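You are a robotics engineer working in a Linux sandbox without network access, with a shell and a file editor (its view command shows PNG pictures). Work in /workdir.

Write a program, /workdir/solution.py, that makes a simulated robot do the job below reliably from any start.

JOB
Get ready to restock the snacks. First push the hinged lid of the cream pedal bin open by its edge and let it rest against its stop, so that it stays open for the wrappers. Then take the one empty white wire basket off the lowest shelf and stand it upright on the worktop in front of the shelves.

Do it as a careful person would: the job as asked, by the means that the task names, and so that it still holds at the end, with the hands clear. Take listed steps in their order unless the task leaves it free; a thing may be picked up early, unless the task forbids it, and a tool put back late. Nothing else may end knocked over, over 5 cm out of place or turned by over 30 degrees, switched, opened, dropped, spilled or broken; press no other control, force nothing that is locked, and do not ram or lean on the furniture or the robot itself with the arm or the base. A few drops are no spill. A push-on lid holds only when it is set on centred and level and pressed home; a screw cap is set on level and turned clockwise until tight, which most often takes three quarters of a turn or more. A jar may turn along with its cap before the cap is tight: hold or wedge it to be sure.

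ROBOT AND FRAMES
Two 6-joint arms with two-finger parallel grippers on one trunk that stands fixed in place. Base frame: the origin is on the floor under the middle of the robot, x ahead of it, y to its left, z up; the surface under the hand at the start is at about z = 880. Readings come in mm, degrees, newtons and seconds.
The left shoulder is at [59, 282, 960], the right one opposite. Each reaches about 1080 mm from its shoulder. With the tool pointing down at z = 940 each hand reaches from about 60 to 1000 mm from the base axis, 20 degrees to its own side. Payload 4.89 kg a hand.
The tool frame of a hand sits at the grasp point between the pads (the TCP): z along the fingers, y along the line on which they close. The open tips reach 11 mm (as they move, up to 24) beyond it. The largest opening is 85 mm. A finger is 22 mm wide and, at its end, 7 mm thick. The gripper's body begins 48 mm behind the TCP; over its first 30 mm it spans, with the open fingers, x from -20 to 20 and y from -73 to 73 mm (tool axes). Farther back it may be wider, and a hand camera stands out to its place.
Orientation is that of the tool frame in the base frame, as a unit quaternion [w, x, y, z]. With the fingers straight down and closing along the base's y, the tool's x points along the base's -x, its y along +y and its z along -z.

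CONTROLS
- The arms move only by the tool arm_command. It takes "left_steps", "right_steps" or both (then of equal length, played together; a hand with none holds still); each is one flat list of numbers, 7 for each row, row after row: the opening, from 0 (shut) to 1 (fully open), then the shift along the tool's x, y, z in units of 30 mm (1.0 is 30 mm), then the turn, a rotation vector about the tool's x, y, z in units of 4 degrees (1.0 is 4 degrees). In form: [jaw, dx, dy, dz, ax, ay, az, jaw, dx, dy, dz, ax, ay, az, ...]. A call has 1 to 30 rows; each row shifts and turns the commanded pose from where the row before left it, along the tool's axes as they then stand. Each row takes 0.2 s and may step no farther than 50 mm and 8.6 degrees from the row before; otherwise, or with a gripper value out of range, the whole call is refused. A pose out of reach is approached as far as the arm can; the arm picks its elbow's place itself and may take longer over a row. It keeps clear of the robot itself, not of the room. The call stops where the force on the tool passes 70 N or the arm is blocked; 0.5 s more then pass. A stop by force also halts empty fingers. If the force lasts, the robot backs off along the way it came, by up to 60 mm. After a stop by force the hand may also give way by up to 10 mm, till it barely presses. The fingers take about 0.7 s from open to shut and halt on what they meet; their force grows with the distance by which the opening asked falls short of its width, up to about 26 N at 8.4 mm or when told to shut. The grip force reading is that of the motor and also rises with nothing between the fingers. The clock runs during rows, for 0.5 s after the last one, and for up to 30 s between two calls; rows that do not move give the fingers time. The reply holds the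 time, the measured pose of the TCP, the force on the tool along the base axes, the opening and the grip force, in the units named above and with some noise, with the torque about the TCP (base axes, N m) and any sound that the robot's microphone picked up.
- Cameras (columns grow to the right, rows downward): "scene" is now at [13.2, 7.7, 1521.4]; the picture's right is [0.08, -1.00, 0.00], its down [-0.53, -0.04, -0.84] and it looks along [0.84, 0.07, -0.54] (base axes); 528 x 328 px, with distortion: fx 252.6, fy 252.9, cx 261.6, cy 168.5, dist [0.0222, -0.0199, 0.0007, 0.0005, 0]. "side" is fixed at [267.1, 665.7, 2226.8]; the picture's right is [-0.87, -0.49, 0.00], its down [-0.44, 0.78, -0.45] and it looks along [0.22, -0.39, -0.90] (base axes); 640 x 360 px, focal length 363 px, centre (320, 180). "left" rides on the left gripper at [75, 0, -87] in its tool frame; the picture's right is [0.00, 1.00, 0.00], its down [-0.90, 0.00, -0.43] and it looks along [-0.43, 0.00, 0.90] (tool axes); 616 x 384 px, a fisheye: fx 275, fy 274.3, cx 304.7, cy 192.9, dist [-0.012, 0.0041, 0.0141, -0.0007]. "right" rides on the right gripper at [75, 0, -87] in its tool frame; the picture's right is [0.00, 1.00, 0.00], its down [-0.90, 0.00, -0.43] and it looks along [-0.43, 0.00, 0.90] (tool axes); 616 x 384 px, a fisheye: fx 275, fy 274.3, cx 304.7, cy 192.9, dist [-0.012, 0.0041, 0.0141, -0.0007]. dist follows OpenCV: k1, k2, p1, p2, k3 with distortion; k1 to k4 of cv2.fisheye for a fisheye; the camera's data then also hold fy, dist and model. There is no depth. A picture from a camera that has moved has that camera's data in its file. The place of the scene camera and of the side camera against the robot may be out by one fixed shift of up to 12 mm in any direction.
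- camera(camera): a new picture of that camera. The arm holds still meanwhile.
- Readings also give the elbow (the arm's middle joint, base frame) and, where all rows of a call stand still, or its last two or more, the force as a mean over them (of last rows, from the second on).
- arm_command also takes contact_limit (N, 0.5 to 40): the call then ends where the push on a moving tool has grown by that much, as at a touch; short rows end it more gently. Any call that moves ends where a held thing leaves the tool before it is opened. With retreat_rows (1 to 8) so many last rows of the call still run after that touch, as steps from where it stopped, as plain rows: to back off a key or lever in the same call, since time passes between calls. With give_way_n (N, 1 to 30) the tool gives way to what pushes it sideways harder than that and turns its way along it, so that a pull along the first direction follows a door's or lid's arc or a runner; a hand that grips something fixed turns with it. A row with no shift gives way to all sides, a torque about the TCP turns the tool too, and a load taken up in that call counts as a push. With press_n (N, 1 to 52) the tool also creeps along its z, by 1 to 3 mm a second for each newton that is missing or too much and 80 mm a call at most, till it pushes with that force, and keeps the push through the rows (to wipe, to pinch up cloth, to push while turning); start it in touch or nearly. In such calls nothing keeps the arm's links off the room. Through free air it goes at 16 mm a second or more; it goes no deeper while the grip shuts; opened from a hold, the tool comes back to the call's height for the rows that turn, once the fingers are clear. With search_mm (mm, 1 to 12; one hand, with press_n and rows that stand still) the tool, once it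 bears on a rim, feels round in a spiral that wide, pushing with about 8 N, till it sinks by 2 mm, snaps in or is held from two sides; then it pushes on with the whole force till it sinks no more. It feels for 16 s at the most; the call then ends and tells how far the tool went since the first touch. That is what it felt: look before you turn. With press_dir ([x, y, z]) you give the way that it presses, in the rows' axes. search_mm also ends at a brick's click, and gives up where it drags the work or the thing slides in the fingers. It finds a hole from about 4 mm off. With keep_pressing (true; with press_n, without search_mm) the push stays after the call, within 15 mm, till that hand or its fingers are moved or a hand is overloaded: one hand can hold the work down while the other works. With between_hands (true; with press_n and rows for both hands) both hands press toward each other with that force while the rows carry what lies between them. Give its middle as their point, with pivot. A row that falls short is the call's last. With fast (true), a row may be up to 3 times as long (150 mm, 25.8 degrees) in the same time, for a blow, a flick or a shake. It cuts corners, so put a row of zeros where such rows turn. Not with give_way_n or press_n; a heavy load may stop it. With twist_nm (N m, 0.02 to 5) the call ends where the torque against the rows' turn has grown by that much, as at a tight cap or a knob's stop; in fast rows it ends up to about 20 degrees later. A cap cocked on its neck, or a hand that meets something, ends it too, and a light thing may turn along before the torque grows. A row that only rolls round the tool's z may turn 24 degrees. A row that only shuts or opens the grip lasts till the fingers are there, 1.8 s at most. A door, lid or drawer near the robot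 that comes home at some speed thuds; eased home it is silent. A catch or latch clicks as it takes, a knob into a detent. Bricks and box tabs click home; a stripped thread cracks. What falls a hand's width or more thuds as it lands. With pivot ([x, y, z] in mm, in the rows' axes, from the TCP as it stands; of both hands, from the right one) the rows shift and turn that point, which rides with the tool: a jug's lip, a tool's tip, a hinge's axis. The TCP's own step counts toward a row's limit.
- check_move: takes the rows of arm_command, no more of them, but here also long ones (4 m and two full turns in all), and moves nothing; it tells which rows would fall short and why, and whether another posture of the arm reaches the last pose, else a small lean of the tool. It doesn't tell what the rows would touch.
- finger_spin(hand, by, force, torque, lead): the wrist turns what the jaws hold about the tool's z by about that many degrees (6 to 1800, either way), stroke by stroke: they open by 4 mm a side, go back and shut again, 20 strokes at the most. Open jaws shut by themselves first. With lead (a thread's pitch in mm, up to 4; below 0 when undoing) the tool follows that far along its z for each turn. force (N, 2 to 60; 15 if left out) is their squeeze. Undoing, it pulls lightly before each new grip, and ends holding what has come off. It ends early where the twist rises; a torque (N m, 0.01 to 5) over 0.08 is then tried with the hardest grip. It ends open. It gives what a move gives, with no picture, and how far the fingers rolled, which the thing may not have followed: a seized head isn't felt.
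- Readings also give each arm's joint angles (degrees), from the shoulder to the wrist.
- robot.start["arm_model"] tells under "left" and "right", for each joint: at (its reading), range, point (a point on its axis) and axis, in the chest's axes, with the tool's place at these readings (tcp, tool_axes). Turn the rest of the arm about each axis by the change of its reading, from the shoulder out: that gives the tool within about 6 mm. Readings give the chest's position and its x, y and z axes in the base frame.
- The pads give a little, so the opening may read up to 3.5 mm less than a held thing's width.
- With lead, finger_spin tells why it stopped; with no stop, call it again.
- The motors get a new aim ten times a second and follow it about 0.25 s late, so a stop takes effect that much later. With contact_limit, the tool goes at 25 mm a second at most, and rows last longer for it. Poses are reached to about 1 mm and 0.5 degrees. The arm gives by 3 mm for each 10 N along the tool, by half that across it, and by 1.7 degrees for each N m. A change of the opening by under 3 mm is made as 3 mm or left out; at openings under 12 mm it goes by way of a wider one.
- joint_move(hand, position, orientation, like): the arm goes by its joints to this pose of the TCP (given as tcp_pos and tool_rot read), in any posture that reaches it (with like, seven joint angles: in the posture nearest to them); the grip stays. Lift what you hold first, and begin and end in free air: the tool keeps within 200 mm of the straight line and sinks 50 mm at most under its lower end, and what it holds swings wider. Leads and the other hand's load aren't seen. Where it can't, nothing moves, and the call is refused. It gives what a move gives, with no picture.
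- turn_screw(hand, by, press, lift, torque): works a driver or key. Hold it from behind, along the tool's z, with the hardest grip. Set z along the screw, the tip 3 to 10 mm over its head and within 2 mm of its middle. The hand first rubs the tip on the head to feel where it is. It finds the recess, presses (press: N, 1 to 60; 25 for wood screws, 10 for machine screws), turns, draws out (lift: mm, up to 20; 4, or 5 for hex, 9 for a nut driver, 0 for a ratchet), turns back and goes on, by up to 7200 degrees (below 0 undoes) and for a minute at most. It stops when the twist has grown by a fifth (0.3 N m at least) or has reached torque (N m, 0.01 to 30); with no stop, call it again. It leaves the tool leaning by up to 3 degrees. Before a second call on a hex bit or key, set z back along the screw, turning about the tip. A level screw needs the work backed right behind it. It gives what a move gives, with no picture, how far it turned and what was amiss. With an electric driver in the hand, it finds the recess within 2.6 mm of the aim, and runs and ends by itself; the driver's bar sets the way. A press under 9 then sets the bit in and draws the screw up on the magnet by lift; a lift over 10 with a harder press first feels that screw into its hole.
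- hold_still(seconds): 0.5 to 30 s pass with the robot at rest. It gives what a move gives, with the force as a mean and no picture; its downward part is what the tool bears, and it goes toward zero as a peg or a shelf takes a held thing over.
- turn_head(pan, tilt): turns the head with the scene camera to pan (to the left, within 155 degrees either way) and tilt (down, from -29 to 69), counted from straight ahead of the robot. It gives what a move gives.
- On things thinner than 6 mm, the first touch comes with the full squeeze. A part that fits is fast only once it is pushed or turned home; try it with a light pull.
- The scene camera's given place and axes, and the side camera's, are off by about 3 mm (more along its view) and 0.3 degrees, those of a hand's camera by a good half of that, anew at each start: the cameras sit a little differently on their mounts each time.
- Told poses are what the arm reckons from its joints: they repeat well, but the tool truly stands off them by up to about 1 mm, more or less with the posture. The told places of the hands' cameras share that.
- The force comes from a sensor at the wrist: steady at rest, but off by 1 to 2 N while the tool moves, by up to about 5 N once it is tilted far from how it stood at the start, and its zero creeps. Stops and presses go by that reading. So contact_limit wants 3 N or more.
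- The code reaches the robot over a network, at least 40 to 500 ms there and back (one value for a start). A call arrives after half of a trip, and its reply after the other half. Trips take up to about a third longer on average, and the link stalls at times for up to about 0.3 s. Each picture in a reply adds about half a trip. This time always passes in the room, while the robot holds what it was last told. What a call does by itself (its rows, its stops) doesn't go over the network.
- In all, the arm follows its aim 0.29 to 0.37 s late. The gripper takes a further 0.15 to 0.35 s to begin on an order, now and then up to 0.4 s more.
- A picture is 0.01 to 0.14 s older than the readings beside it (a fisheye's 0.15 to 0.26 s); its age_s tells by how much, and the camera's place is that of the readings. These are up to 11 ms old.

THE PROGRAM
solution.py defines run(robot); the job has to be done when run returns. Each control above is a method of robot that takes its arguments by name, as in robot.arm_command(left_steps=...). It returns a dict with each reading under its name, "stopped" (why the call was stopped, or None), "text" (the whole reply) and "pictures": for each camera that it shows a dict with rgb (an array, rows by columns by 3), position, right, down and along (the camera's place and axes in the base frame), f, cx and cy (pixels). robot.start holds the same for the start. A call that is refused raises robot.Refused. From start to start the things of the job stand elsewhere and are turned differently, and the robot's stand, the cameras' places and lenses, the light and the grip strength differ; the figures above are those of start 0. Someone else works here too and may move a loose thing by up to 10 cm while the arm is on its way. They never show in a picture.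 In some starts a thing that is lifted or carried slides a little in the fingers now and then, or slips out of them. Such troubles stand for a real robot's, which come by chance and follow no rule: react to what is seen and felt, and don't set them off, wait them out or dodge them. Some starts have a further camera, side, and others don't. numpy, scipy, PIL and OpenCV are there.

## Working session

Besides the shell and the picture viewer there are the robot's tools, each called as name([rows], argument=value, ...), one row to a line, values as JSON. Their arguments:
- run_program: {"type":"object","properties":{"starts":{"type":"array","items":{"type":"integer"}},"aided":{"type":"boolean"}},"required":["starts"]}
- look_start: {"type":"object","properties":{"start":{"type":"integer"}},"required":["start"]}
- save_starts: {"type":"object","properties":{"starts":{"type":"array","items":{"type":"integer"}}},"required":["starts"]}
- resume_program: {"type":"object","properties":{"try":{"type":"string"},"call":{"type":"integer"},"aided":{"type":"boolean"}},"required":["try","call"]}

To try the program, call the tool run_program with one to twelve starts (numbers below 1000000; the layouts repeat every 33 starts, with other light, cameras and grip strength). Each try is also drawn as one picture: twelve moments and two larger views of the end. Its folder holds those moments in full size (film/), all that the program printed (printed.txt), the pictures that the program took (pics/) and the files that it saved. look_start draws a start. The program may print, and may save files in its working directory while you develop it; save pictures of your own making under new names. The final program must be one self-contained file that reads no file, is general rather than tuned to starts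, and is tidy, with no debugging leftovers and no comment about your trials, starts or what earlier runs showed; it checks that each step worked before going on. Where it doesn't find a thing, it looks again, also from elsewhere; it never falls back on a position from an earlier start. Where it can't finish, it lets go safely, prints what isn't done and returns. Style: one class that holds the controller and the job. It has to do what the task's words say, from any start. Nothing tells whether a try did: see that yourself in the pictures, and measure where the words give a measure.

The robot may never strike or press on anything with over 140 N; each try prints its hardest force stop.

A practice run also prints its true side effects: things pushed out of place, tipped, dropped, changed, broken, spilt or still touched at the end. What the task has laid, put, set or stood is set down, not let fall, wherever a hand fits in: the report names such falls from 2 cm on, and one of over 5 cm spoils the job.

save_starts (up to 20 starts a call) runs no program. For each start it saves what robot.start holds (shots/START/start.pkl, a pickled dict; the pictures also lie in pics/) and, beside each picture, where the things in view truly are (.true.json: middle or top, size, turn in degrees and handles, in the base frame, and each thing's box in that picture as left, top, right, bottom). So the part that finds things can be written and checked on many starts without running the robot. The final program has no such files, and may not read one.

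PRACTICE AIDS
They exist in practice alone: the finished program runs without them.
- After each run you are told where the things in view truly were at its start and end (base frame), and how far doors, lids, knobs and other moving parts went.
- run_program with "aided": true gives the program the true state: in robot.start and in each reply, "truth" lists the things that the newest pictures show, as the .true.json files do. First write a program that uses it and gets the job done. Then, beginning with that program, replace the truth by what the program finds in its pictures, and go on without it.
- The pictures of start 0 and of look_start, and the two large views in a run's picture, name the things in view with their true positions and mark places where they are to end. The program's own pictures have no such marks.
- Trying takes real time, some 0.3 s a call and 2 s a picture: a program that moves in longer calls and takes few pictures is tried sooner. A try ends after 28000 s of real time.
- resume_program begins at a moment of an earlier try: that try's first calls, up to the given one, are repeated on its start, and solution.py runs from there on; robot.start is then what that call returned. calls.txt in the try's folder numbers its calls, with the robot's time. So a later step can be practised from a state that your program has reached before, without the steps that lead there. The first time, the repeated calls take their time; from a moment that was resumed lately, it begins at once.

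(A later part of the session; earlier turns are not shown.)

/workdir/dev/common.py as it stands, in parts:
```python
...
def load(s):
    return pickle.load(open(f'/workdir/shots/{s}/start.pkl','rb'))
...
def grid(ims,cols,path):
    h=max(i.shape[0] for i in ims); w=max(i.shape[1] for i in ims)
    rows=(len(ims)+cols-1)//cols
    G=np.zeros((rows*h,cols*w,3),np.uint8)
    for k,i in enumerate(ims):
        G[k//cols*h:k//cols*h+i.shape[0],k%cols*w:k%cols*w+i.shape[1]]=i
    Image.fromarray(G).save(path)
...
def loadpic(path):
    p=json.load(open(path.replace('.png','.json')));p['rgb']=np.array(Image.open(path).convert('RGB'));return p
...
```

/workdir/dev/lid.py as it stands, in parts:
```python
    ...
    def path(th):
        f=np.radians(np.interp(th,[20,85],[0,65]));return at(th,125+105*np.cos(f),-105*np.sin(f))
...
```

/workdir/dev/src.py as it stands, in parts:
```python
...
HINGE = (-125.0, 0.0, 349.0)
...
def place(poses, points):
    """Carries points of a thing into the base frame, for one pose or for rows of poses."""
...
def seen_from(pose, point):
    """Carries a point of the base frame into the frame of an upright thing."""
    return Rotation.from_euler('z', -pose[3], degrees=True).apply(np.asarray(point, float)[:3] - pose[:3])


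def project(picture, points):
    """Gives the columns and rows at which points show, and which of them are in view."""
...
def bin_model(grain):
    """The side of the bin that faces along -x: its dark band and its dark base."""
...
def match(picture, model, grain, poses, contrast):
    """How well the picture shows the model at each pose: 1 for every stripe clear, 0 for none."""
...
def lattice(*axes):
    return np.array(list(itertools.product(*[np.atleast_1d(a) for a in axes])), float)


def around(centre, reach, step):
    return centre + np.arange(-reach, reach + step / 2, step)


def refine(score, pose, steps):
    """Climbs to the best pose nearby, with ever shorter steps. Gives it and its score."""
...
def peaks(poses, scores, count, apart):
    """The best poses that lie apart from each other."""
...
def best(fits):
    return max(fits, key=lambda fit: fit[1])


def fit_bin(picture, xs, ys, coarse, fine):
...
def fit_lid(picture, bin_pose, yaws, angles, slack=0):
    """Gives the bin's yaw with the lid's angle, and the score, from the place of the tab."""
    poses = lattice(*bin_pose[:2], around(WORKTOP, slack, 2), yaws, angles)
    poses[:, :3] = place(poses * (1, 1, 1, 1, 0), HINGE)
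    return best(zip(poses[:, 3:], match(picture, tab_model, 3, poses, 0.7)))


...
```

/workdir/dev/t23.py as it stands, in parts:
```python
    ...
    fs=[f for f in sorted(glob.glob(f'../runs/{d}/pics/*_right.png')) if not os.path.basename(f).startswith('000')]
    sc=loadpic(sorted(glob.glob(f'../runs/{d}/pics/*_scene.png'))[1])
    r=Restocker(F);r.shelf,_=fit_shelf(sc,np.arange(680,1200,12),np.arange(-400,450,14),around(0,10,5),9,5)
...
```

run_program(starts=[358,359,361,362,364,440,685,990,1028,1062,1327,1662])

```text
start 358: the program ran to its end; ended at 97 s after 32 calls; force stops 0; side effects: none; picture: runs/014_start358/film.png
truly, at the start (base frame, mm): pedal bin lid middle [610.0, 219.0, 1243.0], turned to -0.0 degrees (shut 0.0, open 94.0); fruit snack basket middle [963.0, -113.0, 995.0], turned -93.0 degrees; worktop in front of the shelves top [635.0, 100.0, 880.0], turned -90.0 degrees; jar lid middle [750.0, -330.0, 972.0], turned -80.0 degrees; pedal bin middle [610.0, 220.0, 1052.0], turned 0.0 degrees; popping corn jar middle [750.0, -330.0, 927.0], turned -80.0 degrees; pedal middle [610.0, 70.0, 919.0], turned to -0.0 degrees (shut 0.0, open 6.0)
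truly, at the end (base frame, mm): pedal bin lid middle [610.0, 368.0, 1354.0], turned to 94.0 degrees (shut 0.0, open 94.0); fruit snack basket middle [723.0, -117.0, 955.0], turned -92.0 degrees; worktop in front of the shelves top [635.0, 100.0, 880.0], turned -90.0 degrees; pedal middle [610.0, 70.0, 919.0], turned to -0.0 degrees (shut 0.0, open 6.0); jar lid middle [750.0, -330.0, 972.0], turned -80.0 degrees; popping corn jar middle [750.0, -330.0, 927.0], turned -80.0 degrees; pedal bin middle [610.0, 220.0, 1052.0], turned 0.0 degrees; jar lid middle [918.0, 57.0, 1045.0], turned -87.0 degrees
truly, parts that move: pedal bin lid turns from 0 (shut) to 94 (open) degrees: -0 at the start, -0 to 94 on the way, 94 at the end; pedal turns from 0 (shut) to 6 (open) degrees: -0 at the start, -0 to -0 on the way, -0 at the end; dial turns from 0 (shut) to 355 (open) degrees: 0 at the start, 0 to 0 on the way, 0 at the end; top right pantry counter drawer slides from 0 (shut) to 705 (open) mm: 0 at the start, 0 to 0 on the way, 0 at the end
Done: the bin's lid is open and the empty basket stands on the worktop.

start 359: the program ran to its end; ended at 96 s after 30 calls; force stops 0; side effects: none; picture: runs/014_start359/film.png
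truly, at the start (base frame, mm): pedal bin lid middle [660.0, 169.0, 1243.0], turned to -0.0 degrees (shut 0.0, open 94.0); fruit snack basket middle [1010.0, -163.0, 995.0], turned -93.0 degrees; worktop in front of the shelves top [685.0, 50.0, 880.0], turned -90.0 degrees; pedal bin middle [660.0, 170.0, 1052.0], turned 0.0 degrees; jar lid middle [800.0, -380.0, 972.0], turned -80.0 degrees; pedal middle [660.0, 20.0, 919.0], turned to -0.0 degrees (shut 0.0, open 6.0); popping corn jar middle [800.0, -380.0, 927.0], turned -80.0 degrees
truly, at the end (base frame, mm): pedal bin lid middle [660.0, 318.0, 1354.0], turned to 94.0 degrees (shut 0.0, open 94.0); fruit snack basket middle [771.0, -163.0, 955.0], turned -93.0 degrees; worktop in front of the shelves top [685.0, 50.0, 880.0], turned -90.0 degrees; pedal middle [660.0, 20.0, 919.0], turned to -0.0 degrees (shut 0.0, open 6.0); jar lid middle [800.0, -380.0, 972.0], turned -80.0 degrees; pedal bin middle [660.0, 170.0, 1052.0], turned 0.0 degrees; popping corn jar middle [800.0, -380.0, 927.0], turned -80.0 degrees; jar lid middle [960.0, 7.0, 1041.0], turned -86.0 degrees
truly, parts that move: pedal bin lid turns from 0 (shut) to 94 (open) degrees: -0 at the start, -0 to 94 on the way, 94 at the end; pedal turns from 0 (shut) to 6 (open) degrees: -0 at the start, -0 to -0 on the way, -0 at the end; dial turns from 0 (shut) to 355 (open) degrees: 0 at the start, 0 to 0 on the way, 0 at the end; top right pantry counter drawer slides from 0 (shut) to 705 (open) mm: 0 at the start, 0 to 0 on the way, 0 at the end
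Done: the bin's lid is open and the empty basket stands on the worktop.

start 361: the program ran to its end; ended at 92 s after 30 calls; force stops 0; side effects: none; picture: runs/014_start361/film.png
truly, at the start (base frame, mm): pedal bin lid middle [660.0, 169.0, 1243.0], turned to -0.0 degrees (shut 0.0, open 94.0); fruit snack basket middle [1010.0, -163.0, 995.0], turned -93.0 degrees; pedal bin middle [660.0, 170.0, 1052.0], turned 0.0 degrees; jar lid middle [800.0, -380.0, 972.0], turned -80.0 degrees; pedal middle [660.0, 20.0, 919.0], turned to -0.0 degrees (shut 0.0, open 6.0); popping corn jar middle [800.0, -380.0, 927.0], turned -80.0 degrees
truly, at the end (base frame, mm): pedal bin lid middle [660.0, 318.0, 1354.0], turned to 94.0 degrees (shut 0.0, open 94.0); fruit snack basket middle [771.0, -161.0, 955.0], turned -92.0 degrees; worktop in front of the shelves top [685.0, 50.0, 880.0], turned -90.0 degrees; pedal middle [660.0, 20.0, 919.0], turned to -0.0 degrees (shut 0.0, open 6.0); jar lid middle [800.0, -380.0, 972.0], turned -80.0 degrees; pedal bin middle [660.0, 170.0, 1052.0], turned 0.0 degrees; popping corn jar middle [800.0, -380.0, 927.0], turned -80.0 degrees; jar lid middle [960.0, 7.0, 1041.0], turned -86.0 degrees
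truly, parts that move: pedal bin lid turns from 0 (shut) to 94 (open) degrees: -0 at the start, -0 to 94 on the way, 94 at the end; pedal turns from 0 (shut) to 6 (open) degrees: -0 at the start, -0 to -0 on the way, -0 at the end; dial turns from 0 (shut) to 355 (open) degrees: 0 at the start, 0 to 0 on the way, 0 at the end; top right pantry counter drawer slides from 0 (shut) to 705 (open) mm: 0 at the start, 0 to 0 on the way, 0 at the end
Done: the bin's lid is open and the empty basket stands on the worktop.

start 362: the program ran to its end; ended at 107 s after 32 calls; force stops 0; side effects: none; picture: runs/014_start362/film.png
truly, at the start (base frame, mm): pedal bin lid middle [610.0, 169.0, 1243.0], turned to -0.0 degrees (shut 0.0, open 94.0); fruit snack basket middle [1027.0, -163.0, 995.0], turned -93.0 degrees; worktop in front of the shelves top [635.0, 50.0, 880.0], turned -90.0 degrees; jar lid middle [750.0, -380.0, 972.0], turned -80.0 degrees; pedal bin middle [610.0, 170.0, 1052.0], turned 0.0 degrees; popping corn jar middle [750.0, -380.0, 927.0], turned -80.0 degrees; pedal middle [610.0, 20.0, 919.0], turned to -0.0 degrees (shut 0.0, open 6.0)
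truly, at the end (base frame, mm): pedal bin lid middle [610.0, 318.0, 1354.0], turned to 94.0 degrees (shut 0.0, open 94.0); fruit snack basket middle [724.0, -162.0, 955.0], turned -92.0 degrees; worktop in front of the shelves top [635.0, 50.0, 880.0], turned -90.0 degrees; pedal middle [610.0, 20.0, 919.0], turned to -0.0 degrees (shut 0.0, open 6.0); jar lid middle [750.0, -380.0, 972.0], turned -80.0 degrees; pedal bin middle [610.0, 170.0, 1052.0], turned 0.0 degrees; popping corn jar middle [750.0, -380.0, 927.0], turned -80.0 degrees
truly, parts that move: pedal bin lid turns from 0 (shut) to 94 (open) degrees: -0 at the start, -0 to 94 on the way, 94 at the end; pedal turns from 0 (shut) to 6 (open) degrees: -0 at the start, -0 to -0 on the way, -0 at the end; dial turns from 0 (shut) to 355 (open) degrees: 0 at the start, 0 to 0 on the way, 0 at the end; top right pantry counter drawer slides from 0 (shut) to 705 (open) mm: 0 at the start, 0 to 0 on the way, 0 at the end
Done: the bin's lid is open and the empty basket stands on the worktop.

start 364: the program ran to its end; ended at 58 s after 29 calls; force stops 0; side effects: none; picture: runs/014_start364/film.png
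truly, at the start (base frame, mm): pedal bin lid middle [560.0, 119.0, 1243.0], turned to -0.0 degrees (shut 0.0, open 94.0); fruit snack basket middle [902.0, -213.0, 993.0], turned -93.0 degrees; worktop in front of the shelves top [585.0, 0.0, 880.0], turned -90.0 degrees; jar lid middle [700.0, -430.0, 972.0], turned -80.0 degrees; pedal bin middle [560.0, 120.0, 1052.0], turned 0.0 degrees; popping corn jar middle [700.0, -430.0, 927.0], turned -80.0 degrees; pedal middle [560.0, -30.0, 919.0], turned to -0.0 degrees (shut 0.0, open 6.0); chopped peanut jar middle [878.0, -53.0, 1236.0], turned -90.0 degrees; wooden jar lid middle [878.0, -53.0, 1286.0], turned -90.0 degrees; almond jar middle [955.0, -239.0, 1259.0], turned -90.0 degrees
truly, at the end (base frame, mm): pedal bin lid middle [560.0, 268.0, 1354.0], turned to 94.0 degrees (shut 0.0, open 94.0); fruit snack basket middle [902.0, -213.0, 993.0], turned -93.0 degrees; worktop in front of the shelves top [585.0, 0.0, 880.0], turned -90.0 degrees; pedal middle [559.0, -30.0, 919.0], turned to -0.0 degrees (shut 0.0, open 6.0); jar lid middle [700.0, -430.0, 972.0], turned -80.0 degrees; popping corn jar middle [700.0, -430.0, 927.0], turned -80.0 degrees
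truly, parts that move: pedal bin lid turns from 0 (shut) to 94 (open) degrees: -0 at the start, -0 to 94 on the way, 94 at the end; pedal turns from 0 (shut) to 6 (open) degrees: -0 at the start, -0 to -0 on the way, -0 at the end
Not done: the bin's lid is not open against its stop; the basket does not stand on the worktop. Reason: the edge of the bin's lid could not be found.

start 440: the program ran to its end; ended at 103 s after 34 calls; force stops 0; side effects: none; picture: runs/014_start440/film.png
truly, at the start (base frame, mm): pedal bin lid middle [560.0, 219.0, 1243.0], turned to -0.0 degrees (shut 0.0, open 94.0); fruit snack basket middle [974.0, -113.0, 995.0], turned -93.0 degrees; worktop in front of the shelves top [585.0, 100.0, 880.0], turned -90.0 degrees; jar lid middle [700.0, -330.0, 972.0], turned -80.0 degrees; pedal bin middle [560.0, 220.0, 1052.0], turned 0.0 degrees; popping corn jar middle [700.0, -330.0, 927.0], turned -80.0 degrees; pedal middle [560.0, 70.0, 919.0], turned to -0.0 degrees (shut 0.0, open 6.0)
truly, at the end (base frame, mm): pedal bin lid middle [560.0, 368.0, 1354.0], turned to 94.0 degrees (shut 0.0, open 94.0); fruit snack basket middle [672.0, -116.0, 955.0], turned -92.0 degrees; worktop in front of the shelves top [585.0, 100.0, 880.0], turned -90.0 degrees; pedal middle [560.0, 70.0, 919.0], turned to -0.0 degrees (shut 0.0, open 6.0); jar lid middle [700.0, -330.0, 972.0], turned -80.0 degrees; popping corn jar middle [700.0, -330.0, 927.0], turned -80.0 degrees; pedal bin middle [560.0, 220.0, 1052.0], turned 0.0 degrees
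truly, parts that move: pedal bin lid turns from 0 (shut) to 94 (open) degrees: -0 at the start, -0 to 94 on the way, 94 at the end; pedal turns from 0 (shut) to 6 (open) degrees: -0 at the start, -0 to -0 on the way, -0 at the end; dial turns from 0 (shut) to 355 (open) degrees: 0 at the start, 0 to 0 on the way, 0 at the end; top right pantry counter drawer slides from 0 (shut) to 705 (open) mm: 0 at the start, 0 to 0 on the way, 0 at the end
Done: the bin's lid is open and the empty basket stands on the worktop.

start 685: the program ran to its end; ended at 147 s after 41 calls; force stops 0; side effects: none; picture: runs/014_start685/film.png
truly, at the start (base frame, mm): pedal bin lid middle [610.0, 69.0, 1243.0], turned to -0.0 degrees (shut 0.0, open 94.0); fruit snack basket middle [1054.0, -263.0, 995.0], turned -93.0 degrees; worktop in front of the shelves top [635.0, -50.0, 880.0], turned -90.0 degrees; pedal bin middle [610.0, 70.0, 1052.0], turned 0.0 degrees; pedal middle [610.0, -80.0, 919.0], turned to -0.0 degrees (shut 0.0, open 6.0); kitchen scale tare button middle [714.0, 385.0, 899.0], slid to -0.0 (shut 0.0, open 2.0); jar lid middle [750.0, -480.0, 972.0], turned -80.0 degrees; popping corn jar middle [750.0, -480.0, 927.0], turned -80.0 degrees
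truly, at the end (base frame, mm): pedal bin lid middle [610.0, 218.0, 1354.0], turned to 94.0 degrees (shut 0.0, open 94.0); fruit snack basket middle [724.0, -275.0, 955.0], turned -93.0 degrees; worktop in front of the shelves top [635.0, -50.0, 880.0], turned -90.0 degrees; pedal middle [610.0, -80.0, 919.0], turned to -0.0 degrees (shut 0.0, open 6.0); jar lid middle [750.0, -480.0, 972.0], turned -80.0 degrees; popping corn jar middle [750.0, -480.0, 927.0], turned -80.0 degrees; pedal bin middle [610.0, 70.0, 1052.0], turned 0.0 degrees
truly, parts that move: pedal bin lid turns from 0 (shut) to 94 (open) degrees: -0 at the start, -0 to 94 on the way, 94 at the end; pedal turns from 0 (shut) to 6 (open) degrees: -0 at the start, -0 to -0 on the way, -0 at the end; kitchen scale tare button slides from 0 (shut) to 2 (open) mm: -0 at the start, -0 to -0 on the way, -0 at the end; dial turns from 0 (shut) to 355 (open) degrees: 0 at the start, 0 to 0 on the way, 0 at the end; top right pantry counter drawer slides from 0 (shut) to 705 (open) mm: 0 at the start, 0 to 0 on the way, 0 at the end
Done: the bin's lid is open and the empty basket stands on the worktop.

start 990: the program ran to its end; ended at 92 s after 31 calls; force stops 0; side effects: none; picture: runs/014_start990/film.png
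truly, at the start (base frame, mm): pedal bin lid middle [660.0, 219.0, 1243.0], turned to -0.0 degrees (shut 0.0, open 94.0); fruit snack basket middle [1008.0, -113.0, 995.0], turned -93.0 degrees; pedal bin middle [660.0, 220.0, 1052.0], turned 0.0 degrees; jar lid middle [800.0, -330.0, 972.0], turned -80.0 degrees; pedal middle [660.0, 70.0, 919.0], turned to -0.0 degrees (shut 0.0, open 6.0); popping corn jar middle [800.0, -330.0, 927.0], turned -80.0 degrees
truly, at the end (base frame, mm): pedal bin lid middle [660.0, 368.0, 1354.0], turned to 94.0 degrees (shut 0.0, open 94.0); fruit snack basket middle [772.0, -107.0, 955.0], turned -91.0 degrees; worktop in front of the shelves top [685.0, 100.0, 880.0], turned -90.0 degrees; pedal middle [660.0, 70.0, 919.0], turned to -0.0 degrees (shut 0.0, open 6.0); jar lid middle [800.0, -330.0, 972.0], turned -80.0 degrees; pedal bin middle [660.0, 220.0, 1052.0], turned 0.0 degrees; popping corn jar middle [800.0, -330.0, 927.0], turned -80.0 degrees; jar lid middle [959.0, 57.0, 1041.0], turned -86.0 degrees
truly, parts that move: pedal bin lid turns from 0 (shut) to 94 (open) degrees: -0 at the start, -0 to 94 on the way, 94 at the end; pedal turns from 0 (shut) to 6 (open) degrees: -0 at the start, -0 to -0 on the way, -0 at the end; dial turns from 0 (shut) to 355 (open) degrees: 0 at the start, 0 to 0 on the way, 0 at the end; top right pantry counter drawer slides from 0 (shut) to 705 (open) mm: 0 at the start, 0 to 0 on the way, 0 at the end
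Done: the bin's lid is open and the empty basket stands on the worktop.

start 1028: the program ran to its end; ended at 90 s after 31 calls; force stops 0; side effects: none; picture: runs/014_start1028/film.png
truly, at the start (base frame, mm): pedal bin lid middle [710.0, 219.0, 1243.0], turned to -0.0 degrees (shut 0.0, open 94.0); fruit snack basket middle [1050.0, -114.0, 993.0], turned -93.0 degrees; pedal bin middle [710.0, 220.0, 1052.0], turned 0.0 degrees; pedal middle [710.0, 70.0, 919.0], turned to -0.0 degrees (shut 0.0, open 6.0); jar lid middle [850.0, -330.0, 972.0], turned -80.0 degrees
truly, at the end (base frame, mm): pedal bin lid middle [710.0, 368.0, 1354.0], turned to 94.0 degrees (shut 0.0, open 94.0); fruit snack basket middle [824.0, -108.0, 955.0], turned -91.0 degrees; worktop in front of the shelves top [735.0, 100.0, 880.0], turned -90.0 degrees; pedal middle [710.0, 70.0, 919.0], turned to -0.0 degrees (shut 0.0, open 6.0); jar lid middle [850.0, -330.0, 972.0], turned -80.0 degrees; pedal bin middle [710.0, 220.0, 1052.0], turned 0.0 degrees; popping corn jar middle [850.0, -330.0, 927.0], turned -80.0 degrees; jar lid middle [1002.0, 57.0, 1041.0], turned -85.0 degrees
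truly, parts that move: pedal bin lid turns from 0 (shut) to 94 (open) degrees: -0 at the start, -0 to 94 on the way, 94 at the end; pedal turns from 0 (shut) to 6 (open) degrees: -0 at the start, -0 to -0 on the way, -0 at the end; dial turns from 0 (shut) to 355 (open) degrees: 0 at the start, 0 to 0 on the way, 0 at the end; top right pantry counter drawer slides from 0 (shut) to 705 (open) mm: 0 at the start, 0 to 0 on the way, 0 at the end
Done: the bin's lid is open and the empty basket stands on the worktop.

start 1062: the program ran to its end; ended at 100 s after 31 calls; force stops 0; side effects: none; picture: runs/014_start1062/film.png
truly, at the start (base frame, mm): pedal bin lid middle [660.0, 269.0, 1243.0], turned to -0.0 degrees (shut 0.0, open 94.0); fruit snack basket middle [1010.0, -63.0, 995.0], turned -93.0 degrees; pedal bin middle [660.0, 270.0, 1052.0], turned 0.0 degrees; pedal middle [660.0, 120.0, 919.0], turned to -0.0 degrees (shut 0.0, open 6.0); jar lid middle [800.0, -280.0, 972.0], turned -80.0 degrees; popping corn jar middle [800.0, -280.0, 927.0], turned -80.0 degrees; flour scoop middle [580.0, -550.0, 901.0], turned -70.0 degrees
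truly, at the end (base frame, mm): pedal bin lid middle [660.0, 418.0, 1354.0], turned to 94.0 degrees (shut 0.0, open 94.0); fruit snack basket middle [771.0, -59.0, 955.0], turned -92.0 degrees; worktop in front of the shelves top [685.0, 150.0, 880.0], turned -90.0 degrees; pedal middle [660.0, 120.0, 919.0], turned to -0.0 degrees (shut 0.0, open 6.0); jar lid middle [800.0, -280.0, 972.0], turned -80.0 degrees; pedal bin middle [660.0, 270.0, 1052.0], turned 0.0 degrees; popping corn jar middle [800.0, -280.0, 927.0], turned -80.0 degrees; jar lid middle [960.0, 107.0, 1041.0], turned -86.0 degrees
truly, parts that move: pedal bin lid turns from 0 (shut) to 94 (open) degrees: -0 at the start, -0 to 94 on the way, 94 at the end; pedal turns from 0 (shut) to 6 (open) degrees: -0 at the start, -0 to -0 on the way, -0 at the end; dial turns from 0 (shut) to 355 (open) degrees: 0 at the start, 0 to 0 on the way, 0 at the end; top right pantry counter drawer slides from 0 (shut) to 705 (open) mm: 0 at the start, 0 to 0 on the way, 0 at the end
Done: the bin's lid is open and the empty basket stands on the worktop.

start 1327: the program ran to its end; ended at 99 s after 30 calls; force stops 0; side effects: none; picture: runs/014_start1327/film.png
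truly, at the start (base frame, mm): pedal bin lid middle [560.0, 119.0, 1243.0], turned to -0.0 degrees (shut 0.0, open 94.0); fruit snack basket middle [919.0, -213.0, 995.0], turned -93.0 degrees; worktop in front of the shelves top [585.0, 0.0, 880.0], turned -90.0 degrees; jar lid middle [700.0, -430.0, 972.0], turned -80.0 degrees; pedal bin middle [560.0, 120.0, 1052.0], turned 0.0 degrees; popping corn jar middle [700.0, -430.0, 927.0], turned -80.0 degrees; pedal middle [560.0, -30.0, 919.0], turned to -0.0 degrees (shut 0.0, open 6.0); chopped peanut jar middle [878.0, -53.0, 1236.0], turned -90.0 degrees; wooden jar lid middle [878.0, -53.0, 1286.0], turned -90.0 degrees; almond jar middle [955.0, -239.0, 1259.0], turned -90.0 degrees
truly, at the end (base frame, mm): pedal bin lid middle [560.0, 268.0, 1354.0], turned to 94.0 degrees (shut 0.0, open 94.0); fruit snack basket middle [673.0, -212.0, 955.0], turned -92.0 degrees; worktop in front of the shelves top [585.0, 0.0, 880.0], turned -90.0 degrees; pedal middle [560.0, -30.0, 919.0], turned to -0.0 degrees (shut 0.0, open 6.0); jar lid middle [700.0, -430.0, 972.0], turned -80.0 degrees; pedal bin middle [560.0, 120.0, 1052.0], turned 0.0 degrees; popping corn jar middle [700.0, -430.0, 927.0], turned -80.0 degrees
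truly, parts that move: pedal bin lid turns from 0 (shut) to 94 (open) degrees: -0 at the start, -0 to 94 on the way, 94 at the end; pedal turns from 0 (shut) to 6 (open) degrees: -0 at the start, -0 to -0 on the way, -0 at the end; dial turns from 0 (shut) to 355 (open) degrees: 0 at the start, 0 to 0 on the way, 0 at the end; top right pantry counter drawer slides from 0 (shut) to 705 (open) mm: 0 at the start, 0 to 0 on the way, 0 at the end
Done: the bin's lid is open and the empty basket stands on the worktop.

start 1662: the program ran to its end; ended at 108 s after 32 calls; force stops 0; side effects: none; picture: runs/014_start1662/film.png
truly, at the start (base frame, mm): pedal bin lid middle [660.0, 119.0, 1243.0], turned to -0.0 degrees (shut 0.0, open 94.0); fruit snack basket middle [1162.0, -214.0, 995.0], turned -90.0 degrees; worktop in front of the shelves top [685.0, 0.0, 880.0], turned -90.0 degrees; pedal bin middle [660.0, 120.0, 1052.0], turned 0.0 degrees; jar lid middle [800.0, -430.0, 972.0], turned -80.0 degrees; pedal middle [660.0, -30.0, 919.0], turned to -0.0 degrees (shut 0.0, open 6.0); kitchen scale tare button middle [764.0, 435.0, 899.0], slid to -0.0 (shut 0.0, open 2.0); popping corn jar middle [800.0, -430.0, 927.0], turned -80.0 degrees
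truly, at the end (base frame, mm): pedal bin lid middle [660.0, 268.0, 1354.0], turned to 94.0 degrees (shut 0.0, open 94.0); fruit snack basket middle [773.0, -214.0, 955.0], turned -90.0 degrees; worktop in front of the shelves top [685.0, 0.0, 880.0], turned -90.0 degrees; pedal middle [660.0, -30.0, 919.0], turned to -0.0 degrees (shut 0.0, open 6.0); jar lid middle [800.0, -430.0, 972.0], turned -80.0 degrees; popping corn jar middle [800.0, -430.0, 927.0], turned -80.0 degrees; pedal bin middle [660.0, 120.0, 1052.0], turned 0.0 degrees
truly, parts that move: pedal bin lid turns from 0 (shut) to 94 (open) degrees: -0 at the start, -0 to 94 on the way, 94 at the end; pedal turns from 0 (shut) to 6 (open) degrees: -0 at the start, -0 to -0 on the way, -0 at the end; kitchen scale tare button slides from 0 (shut) to 2 (open) mm: -0 at the start, -0 to -0 on the way, -0 at the end; dial turns from 0 (shut) to 355 (open) degrees: 0 at the start, 0 to 0 on the way, 0 at the end; top right pantry counter drawer slides from 0 (shut) to 705 (open) mm: 0 at the start, 0 to 0 on the way, 0 at the end
Done: the bin's lid is open and the empty basket stands on the worktop.
```

```bash
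cd /workdir/dev; cat ../runs/014_start364/calls.txt | tr '\n' ';'; echo; cat > t24.py <<'E'
from common import loadpic,glob,grid
from src import *
import sys,os
np.set_printoptions(precision=1,suppress=True,linewidth=200)
d=sys.argv[1];B=np.array([float(sys.argv[2]),float(sys.argv[3]),880,-90,0])
fs=[f for f in sorted(glob.glob(f'../runs/{d}/pics/*_right.png')) if not os.path.basename(f).startswith('000')]
ims=[]
for f in fs[:6]:
    p=loadpic(f)
    pose,s=fit_bin(p,around(B[0],126,6),around(B[1],126,6),4,2);pose[3]=-90
    a=fit_lid(p,pose,-90,np.arange(60,102,.25),6);a2=fit_lid(p,B,-90,np.arange(60,102,.25),6)
    print(os.path.basename(f),'cam',seen_from(B,p['position']),'bin',pose-B,round(s,2),'lid',a,'true bin: lid',a2,'shut',fit_lid(p,pose,around(-90,40,.5),0))
    im=p['rgb'].copy()
    q=pose.copy();aw=q[:2]-p['position'][:2];q[3]=np.degrees(np.arctan2(aw[1],aw[0]))
    u,v,se=project(p,place(q,bin_model(2)[0][:,0]))
    for x,y,c in zip(u.ravel(),v.ravel(),se.ravel()):cv2.circle(im,(int(x),int(y)),1,(255,0,0) if c else (0,0,255),-1)
    ims.append(im)
grid(ims,2,'a.png')
E
python3 t24.py 014_start364 560 120
```

```text
1 2.5 s arm_command;2 2.7 s camera;3 7.6 s arm_command;4 7.8 s camera;5 9.8 s arm_command;6 10.0 s camera;7 13.1 s arm_command;8 16.7 s arm_command;9 16.9 s camera;10 18.4 s arm_command;11 37.8 s arm_command;12 39.1 s arm_command;13 41.5 s arm_command;14 41.8 s camera;15 43.7 s arm_command;16 43.9 s camera;17 46.5 s arm_command;18 46.6 s camera;19 48.2 s arm_command;20 48.4 s camera;21 50.0 s arm_command;22 50.2 s camera;23 51.9 s arm_command;24 52.1 s camera;25 53.7 s arm_command;26 53.9 s camera;27 55.5 s arm_command;28 55.6 s camera;29 58.0 s arm_command;
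004_right.png cam [ 322.1 -195.1  239.1] bin [4. 7. 0. 0. 0.] 0.42 lid (array([-90.,  92.]), np.float64(0.01281477039348685)) true bin: lid (array([-90. ,  82.2]), np.float64(0.013448609074528346)) shut (array([-90.,   0.]), np.float64(0.6804650363429592))
007_right.png cam [ 273.6 -106.3  239. ] bin [2. 5. 0. 0. 0.] 0.4 lid (array([-90.,  89.]), np.float64(0.1172206537938827)) true bin: lid (array([-90. ,  69.2]), np.float64(0.13661793718991333)) shut (array([-89.5,   0. ]), np.float64(0.8942149930600952))
011_right.png cam [225.8 -64.4 244.2] bin [1. 3. 0. 0. 0.] 0.23 lid (array([-90. ,  84.2]), np.float64(0.2294743699484291)) true bin: lid (array([-90.,  85.]), np.float64(0.2262977950094922)) shut (array([-84.5,   0. ]), np.float64(0.40872948398414455))
018_right.png cam [ 223.6 -273.   479.3] bin [-7. -4.  0.  0.  0.] 0.3 lid (array([-90.,  94.]), np.float64(0.44896759649752005)) true bin: lid (array([-90. ,  94.5]), np.float64(0.7014194145108675)) shut (array([-130.,    0.]), np.float64(0.3070848454073211))
021_right.png cam [ 299.2 -199.   458.8] bin [-5. -7.  0.  0.  0.] 0.27 lid (array([-90. ,  94.8]), np.float64(0.43533459541658476)) true bin: lid (array([-90. ,  94.5]), np.float64(0.6163861756418981)) shut (array([-110.5,    0. ]), np.float64(0.35820390712129563))
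023_right.png cam [ 356.2 -124.2  239.2] bin [2. 8. 0. 0. 0.] 0.43 lid (array([-90.,  93.]), np.float64(0.15448911466013712)) true bin: lid (array([-90. ,  94.2]), np.float64(0.14527951276197382)) shut (array([-93.5,   0. ]), np.float64(0.12833862011223102))
```

View /workdir/dev/a.png

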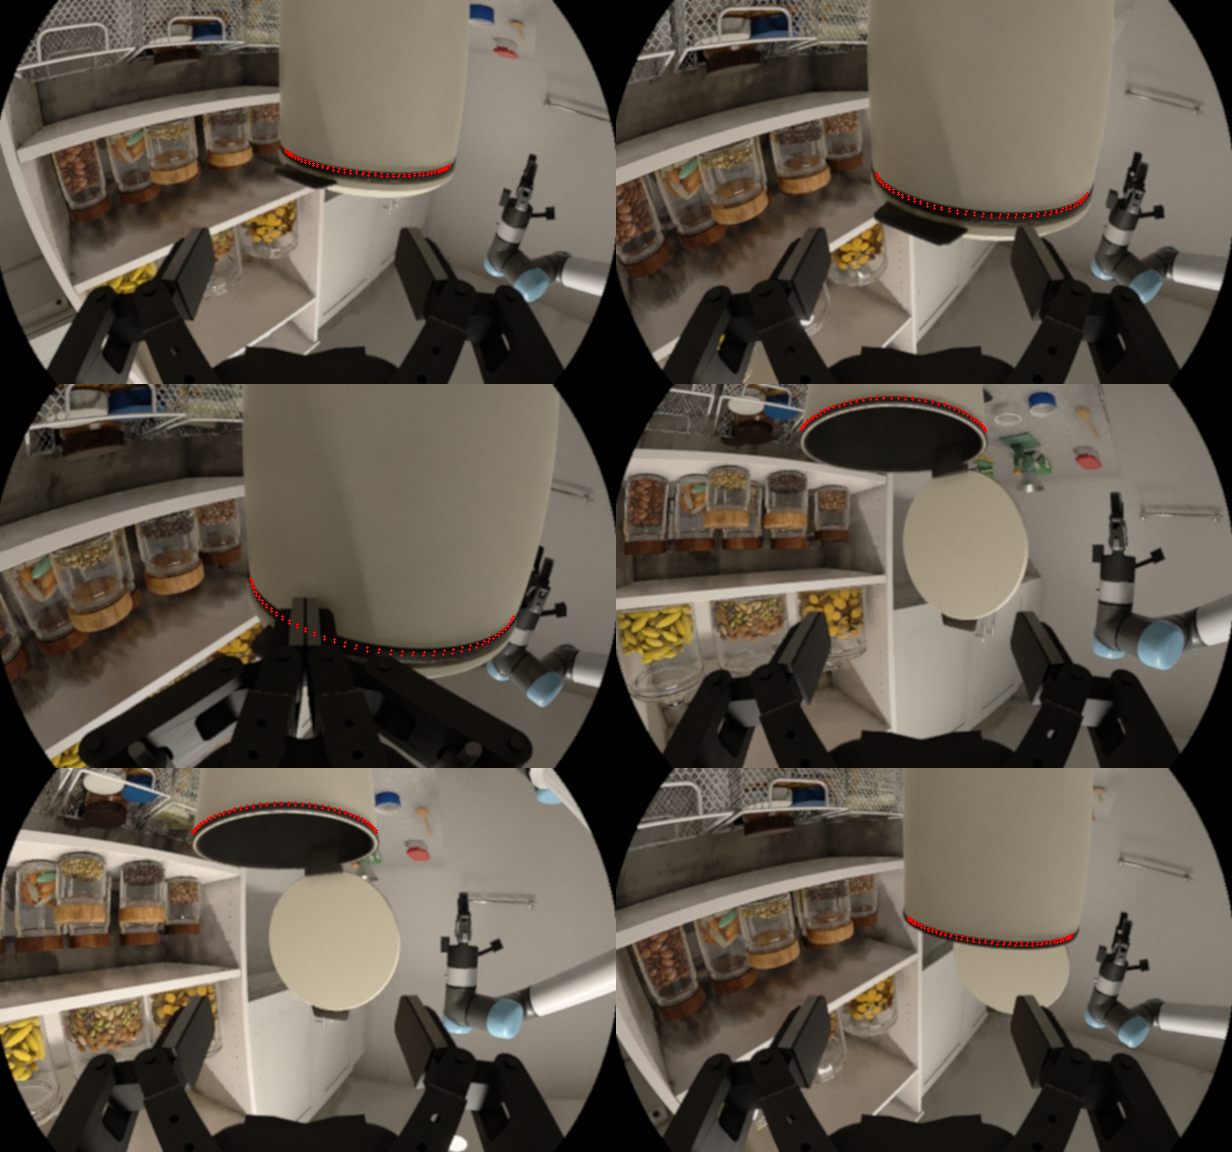

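```bash
cd /workdir/dev; cat > t25.py <<'E'
from common import loadpic,glob,grid,json
from src import *
import sys,os,pickle
np.set_printoptions(precision=1,suppress=True,linewidth=200)
S=[]
for d in sorted(glob.glob('../runs/0*')):
    if d[8:11]<'008':continue
    fs=[f for f in sorted(glob.glob(d+'/pics/*_right.png')) if not os.path.basename(f).startswith('000')]
    p=loadpic(fs[1]);sc=loadpic(sorted(glob.glob(d+'/pics/*_scene.png'))[1])
    b,_=fit_bin(sc,np.arange(500,780,8),np.arange(0,350,8),6,4)
    B=np.array([round((b[0]-10)/50)*50+10,round((b[1]-20)/50)*50+20,880,-90,0.])
    for f in fs:
        j=json.load(open(f.replace('.png','.json')));c=seen_from(B,j['position'])
        if c[2]>440 and c[2]<500 and j['along'][2]<-.5: S.append((f,B))
pickle.dump(S,open('lidpics.pkl','wb'));print(len(S))
def mouth(R,z):
    def m(grain):
        a=np.radians(np.linspace(0,360,80,endpoint=False)).reshape(16,5);ring=np.stack([np.cos(a),np.sin(a),0*a],-1)
        rows=np.stack([ring*r+(0,0,z) for r in (R-grain,R+grain,R+grain)],1)
        return rows,np.full(16,-1)
    return m
T=np.zeros((12,9))
for f,B in S[::3]:
    p=loadpic(f)
    T+=[[match(p,mouth(R,z),2,B[None],1.0)[0] for z in range(338,356,2)] for R in range(106,130,2)]
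print(T/len(S[::3])*100)
f,B=S[-1];p=loadpic(f);im=cv2.resize(p['rgb'][:260,130:450],None,fx=4,fy=4,interpolation=cv2.INTER_CUBIC);grid([im],1,'a.png')
E
python3 t25.py
```

```text
0
[[nan nan nan nan nan nan nan nan nan]
 [nan nan nan nan nan nan nan nan nan]
 [nan nan nan nan nan nan nan nan nan]
 [nan nan nan nan nan nan nan nan nan]
 [nan nan nan nan nan nan nan nan nan]
 [nan nan nan nan nan nan nan nan nan]
 [nan nan nan nan nan nan nan nan nan]
 [nan nan nan nan nan nan nan nan nan]
 [nan nan nan nan nan nan nan nan nan]
 [nan nan nan nan nan nan nan nan nan]
 [nan nan nan nan nan nan nan nan nan]
 [nan nan nan nan nan nan nan nan nan]]/workdir/dev/t25.py:26: RuntimeWarning: invalid value encountered in divide
  print(T/len(S[::3])*100)
Traceback (most recent call last):
  File "/workdir/dev/t25.py", line 27, in <module>
    f,B=S[-1];p=loadpic(f);im=cv2.resize(p['rgb'][:260,130:450],None,fx=4,fy=4,interpolation=cv2.INTER_CUBIC);grid([im],1,'a.png')
        ~^^^^
IndexError: list index out of range
```

View /workdir/dev/a.png

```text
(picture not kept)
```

```bash
cd /workdir/dev; sed -i "s/ and j\['along'\]\[2\]<-.5//" t25.py; python3 t25.py
```

```text
57
[[12.3  6.8  3.1  4.   7.   8.8  8.7  7.1  5.5]
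 [13.6 13.2  6.9  7.   9.4 10.5  9.2  7.   5.4]
 [10.8 17.9 15.2 12.7 13.3 12.3  9.4  6.7  5.4]
 [ 8.  19.2 25.9 22.7 18.5 13.9  9.3  6.3  5.6]
 [ 5.1 15.8 32.3 34.9 25.2 15.3  8.9  6.3  5.7]
 [ 3.9 12.1 28.6 39.3 30.  16.5  8.8  6.5  5.8]
 [ 4.4  8.3 16.9 28.  28.6 17.9  9.9  6.7  5.7]
 [ 8.6  6.1  5.6  8.8 16.6 16.6 11.3  7.3  5.5]
 [15.4  7.7 -0.2 -4.4  2.8 12.2 11.7  8.2  5.7]
 [21.8 12.6  1.  -6.5 -6.1  5.1 11.4  9.8  6.7]
 [22.  17.4  6.4 -2.3 -5.8 -1.   8.4 10.   8. ]
 [15.7 18.2 11.5  3.6 -2.5 -4.4  3.6  9.5  9.2]]
```

```bash
cd /workdir/dev; cat > t26.py <<'E'
from common import loadpic,glob,grid,json
from src import *
import sys,os,pickle
np.set_printoptions(precision=2,suppress=True,linewidth=200)
S=pickle.load(open('lidpics.pkl','rb'))
def mouth(R,z,k):
    def m(grain):
        a=np.radians(np.linspace(0,360,80,endpoint=False)).reshape(16,5);ring=np.stack([np.cos(a),np.sin(a),0*a],-1)
        out=grain*np.stack([np.cos(a),np.sin(a),k*np.cos(a)],-1)
        e=ring*R+(0,0,z)
        return np.stack([e-out,e+out,e+out],1),np.full(16,-1)
    return m
def fit(p,model,B,con):
    def score(poses,grain=2):
        poses=poses.copy();away=poses[:,:2]-p['position'][:2];poses[:,3]=np.degrees(np.arctan2(away[:,1],away[:,0]))
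        return match(p,model,grain,poses,con)
    poses=lattice(around(B[0]+2,126,6),around(B[1]+3,126,6),880,0,0)
    return best(refine(score,q,(4,4,0,0,0)) for q in peaks(poses,score(poses,4),4,12))
P=[(f,loadpic(f),B) for f,B in S]
for name,model,con in [('band',bin_model,.7)]+[(f'{R} {z} {k}',mouth(R,z,k),.7) for R,z,k in ((116,344,.6),(117,344,.6),(118,344,.6),(116,345,.6),(117,345,.6),(117,344,.3))]:
    R=[]
    for f,p,B in P:
        q,s=fit(p,model,B,con);(_,a),t=fit_lid(p,q,-90,np.arange(60,102,.25),6);R.append([*(q-B)[:2],s,a,t])
    R=np.array(R);ok=R[:,4]>.25;full=ok&(R[:,3]>90)
    print(name,ok.sum(),full.sum(),'mean',R[full].mean(0),'sd',R[full].std(0),'min',R[full].min(0),'max',R[full].max(0));print('    others',[(P[i][0][8:22],R[i].round(2).tolist()) for i in np.where(~full)[0]] if name.startswith('117 344 0.6') else '')
E
timeout 570 python3 t26.py
```

```text
band 53 49 mean [-2.63 -2.06  0.32 93.85  0.72] sd [2.19 1.86 0.02 0.31 0.07] min [-7.   -7.    0.27 93.25  0.44] max [ 2.    4.    0.36 94.75  0.83]
    others 
116 344 0.6 53 49 mean [ 0.29 -0.14  0.76 94.19  0.73] sd [2.58 2.04 0.04 0.41 0.06] min [-5.   -4.    0.6  93.5   0.47] max [ 5.    7.    0.81 95.    0.81]
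    others 
117 344 0.6 52 48 mean [ 0.73  0.4   0.75 94.26  0.73] sd [3.59 2.75 0.05 0.56 0.08] min [-18.   -13.     0.55  93.5    0.26] max [ 6.    7.    0.82 96.5   0.81]
    others [('010_start0/pic', [2.0, -2.0, 0.77, 80.5, 0.89]), ('010_start1/pic', [-13.0, -11.0, 0.27, 97.75, 0.06]), ('010_start1/pic', [-10.0, -18.0, 0.26, 98.75, 0.04]), ('010_start13/pi', [1.0, 1.0, 0.71, 87.25, 0.77]), ('011_start0/pic', [2.0, -2.0, 0.78, 80.5, 0.9]), ('011_start1/pic', [-13.0, -11.0, 0.27, 97.75, 0.05]), ('011_start1/pic', [-10.0, -18.0, 0.25, 91.0, 0.04]), ('011_start13/pi', [1.0, 1.0, 0.71, 87.25, 0.77]), ('014_start364/p', [-14.0, -19.0, 0.55, 97.75, 0.23])]
118 344 0.6 52 48 mean [ 1.46  1.17  0.71 94.3   0.73] sd [3.61 2.69 0.08 0.51 0.08] min [-18.   -12.     0.53  93.5    0.26] max [ 7.    8.    0.82 96.5   0.81]
    others 
116 345 0.6 52 48 mean [-1.17 -1.15  0.75 94.03  0.73] sd [2.53 1.95 0.05 0.35 0.05] min [-6.   -5.    0.55 93.5   0.49] max [ 4.    6.    0.82 95.    0.82]
    others 
117 345 0.6 51 47 mean [-0.28 -0.32  0.72 94.07  0.74] sd [2.32 1.89 0.07 0.41 0.04] min [-5.   -4.    0.55 93.5   0.67] max [ 5.    6.    0.82 95.    0.82]
    others 
117 344 0.3 53 49 mean [ 0.98  0.63  0.69 94.19  0.74] sd [2.4  1.92 0.06 0.44 0.05] min [-4.   -3.    0.49 93.5   0.55] max [ 6.    7.    0.77 95.25  0.81]
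    others 
```

```bash
cd /workdir/dev; cat > t27.py <<'E'
exec(open('t26.py').read().split("for name,model")[0])
def fitz(p,model,B,con,fine):
    def score(poses,grain=fine):
        poses=poses.copy();away=poses[:,:2]-p['position'][:2];poses[:,3]=np.degrees(np.arctan2(away[:,1],away[:,0]))
        return match(p,model,grain,poses,con)
    poses=lattice(around(B[0]+2,126,6),around(B[1]+3,126,6),880,0,0)
    q=poses[score(poses,5).argmax()]
    poses=lattice(around(q[0],20,2),around(q[1],20,2),around(880,8,1),0,0)
    return best(zip(poses,score(poses)))
def lid(p,q,con,slack=6):
    poses=lattice(*q[:2],around(880,slack,2),-90,np.arange(60,102,.25));poses[:,:3]=place(poses*(1,1,1,1,0),HINGE)
    return best(zip(poses[:,4],match(p,tab_model,3,poses,con)))
for name,model,con,fine in [(f'{R} {z} {k} {c} {g}',mouth(R,z,k),c,g) for R,z,k,c,g in ((116,344,.6,1,2),(116,344,.4,1,3),(117,344,.4,1,2))]:
    R=[]
    for f,p,B in P:
        q,s=fitz(p,model,B,con,fine);a,t=lid(p,q,.5);R.append([*(q-B)[:3],s,a,t])
    R=np.array(R);full=(R[:,5]>.25)&(R[:,4]>90)
    print(name,full.sum(),'mean',R[full].mean(0),'sd',R[full].std(0),'min',R[full].min(0),'max',R[full].max(0))
    print('    others',[(P[i][0][8:22],R[i].round(2).tolist()) for i in range(len(P)) if not full[i] or '364' in P[i][0]])
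print([(round(p['age_s'],2)) for f,p,B in P if '364' in f],sorted(round(p['age_s'],2) for f,p,B in P)[::6])
E
timeout 570 python3 t27.py
```

```text
116 344 0.6 1 2 49 mean [ 0.78  0.31 -0.24  0.66 94.16  0.87] sd [2.13 1.92 1.74 0.03 0.37 0.03] min [-6.   -5.   -5.    0.61 93.5   0.78] max [ 4.    3.    3.    0.71 95.    0.92]
    others [('010_start0/pic', [2.0, -1.0, -1.0, 0.69, 80.25, 0.96]), ('010_start1/pic', [-12.0, -9.0, -2.0, 0.24, 97.75, 0.08]), ('010_start1/pic', [-10.0, -17.0, -1.0, 0.22, 98.5, 0.05]), ('010_start13/pi', [2.0, 1.0, -1.0, 0.62, 87.5, 0.89]), ('011_start0/pic', [2.0, -3.0, 0.0, 0.69, 80.75, 0.97]), ('011_start1/pic', [-14.0, -11.0, 0.0, 0.23, 97.5, 0.07]), ('011_start1/pic', [-14.0, -25.0, 4.0, 0.22, 101.5, 0.05]), ('011_start13/pi', [2.0, 1.0, -1.0, 0.62, 87.5, 0.89]), ('014_start364/p', [2.0, 3.0, -5.0, 0.64, 94.25, 0.85]), ('014_start364/p', [2.0, 3.0, -4.0, 0.62, 94.25, 0.78])]
116 344 0.4 1 3 49 mean [ 1.76  1.24 -0.59  0.68 94.29  0.87] sd [2.09 1.92 1.65 0.02 0.4  0.03] min [-4.   -3.   -5.    0.64 93.25  0.78] max [ 6.    5.    2.    0.72 95.    0.92]
    others [('010_start0/pic', [4.0, -1.0, -1.0, 0.7, 80.75, 0.96]), ('010_start1/pic', [-10.0, -7.0, -4.0, 0.23, 97.75, 0.05]), ('010_start1/pic', [-10.0, -15.0, -2.0, 0.21, 98.25, 0.05]), ('010_start13/pi', [2.0, 1.0, -1.0, 0.65, 87.5, 0.89]), ('011_start0/pic', [4.0, -1.0, -1.0, 0.7, 80.75, 0.96]), ('011_start1/pic', [-10.0, -7.0, -4.0, 0.22, 101.25, 0.05]), ('011_start1/pic', [-10.0, -15.0, -2.0, 0.21, 90.25, 0.06]), ('011_start13/pi', [2.0, 1.0, -1.0, 0.65, 87.5, 0.89]), ('014_start364/p', [2.0, 3.0, -5.0, 0.68, 94.25, 0.85]), ('014_start364/p', [2.0, 3.0, -4.0, 0.66, 94.25, 0.78])]
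117 344 0.4 1 2 49 mean [ 3.1   2.35 -1.41  0.63 94.47  0.86] sd [2.1  1.95 1.86 0.03 0.4  0.03] min [-4.   -3.   -6.    0.57 93.75  0.78] max [ 6.    7.    2.    0.68 95.5   0.91]
    others [('010_start0/pic', [4.0, -1.0, -1.0, 0.66, 80.75, 0.96]), ('010_start1/pic', [-12.0, -9.0, -1.0, 0.23, 97.75, 0.08]), ('010_start1/pic', [-10.0, -17.0, 0.0, 0.22, 98.5, 0.05]), ('010_start13/pi', [4.0, 3.0, -2.0, 0.59, 87.75, 0.89]), ('011_start0/pic', [4.0, -1.0, -1.0, 0.66, 80.75, 0.96]), ('011_start1/pic', [-12.0, -9.0, -1.0, 0.23, 97.75, 0.06]), ('011_start1/pic', [-10.0, -15.0, -1.0, 0.21, 90.25, 0.06]), ('011_start13/pi', [4.0, 3.0, -2.0, 0.59, 87.75, 0.89]), ('014_start364/p', [4.0, 5.0, -6.0, 0.6, 94.25, 0.85]), ('014_start364/p', [4.0, 7.0, -6.0, 0.59, 94.0, 0.78])]
[0.21, 0.19] [0.15, 0.17, 0.19, 0.2, 0.2, 0.21, 0.22, 0.23, 0.24, 0.25]
```

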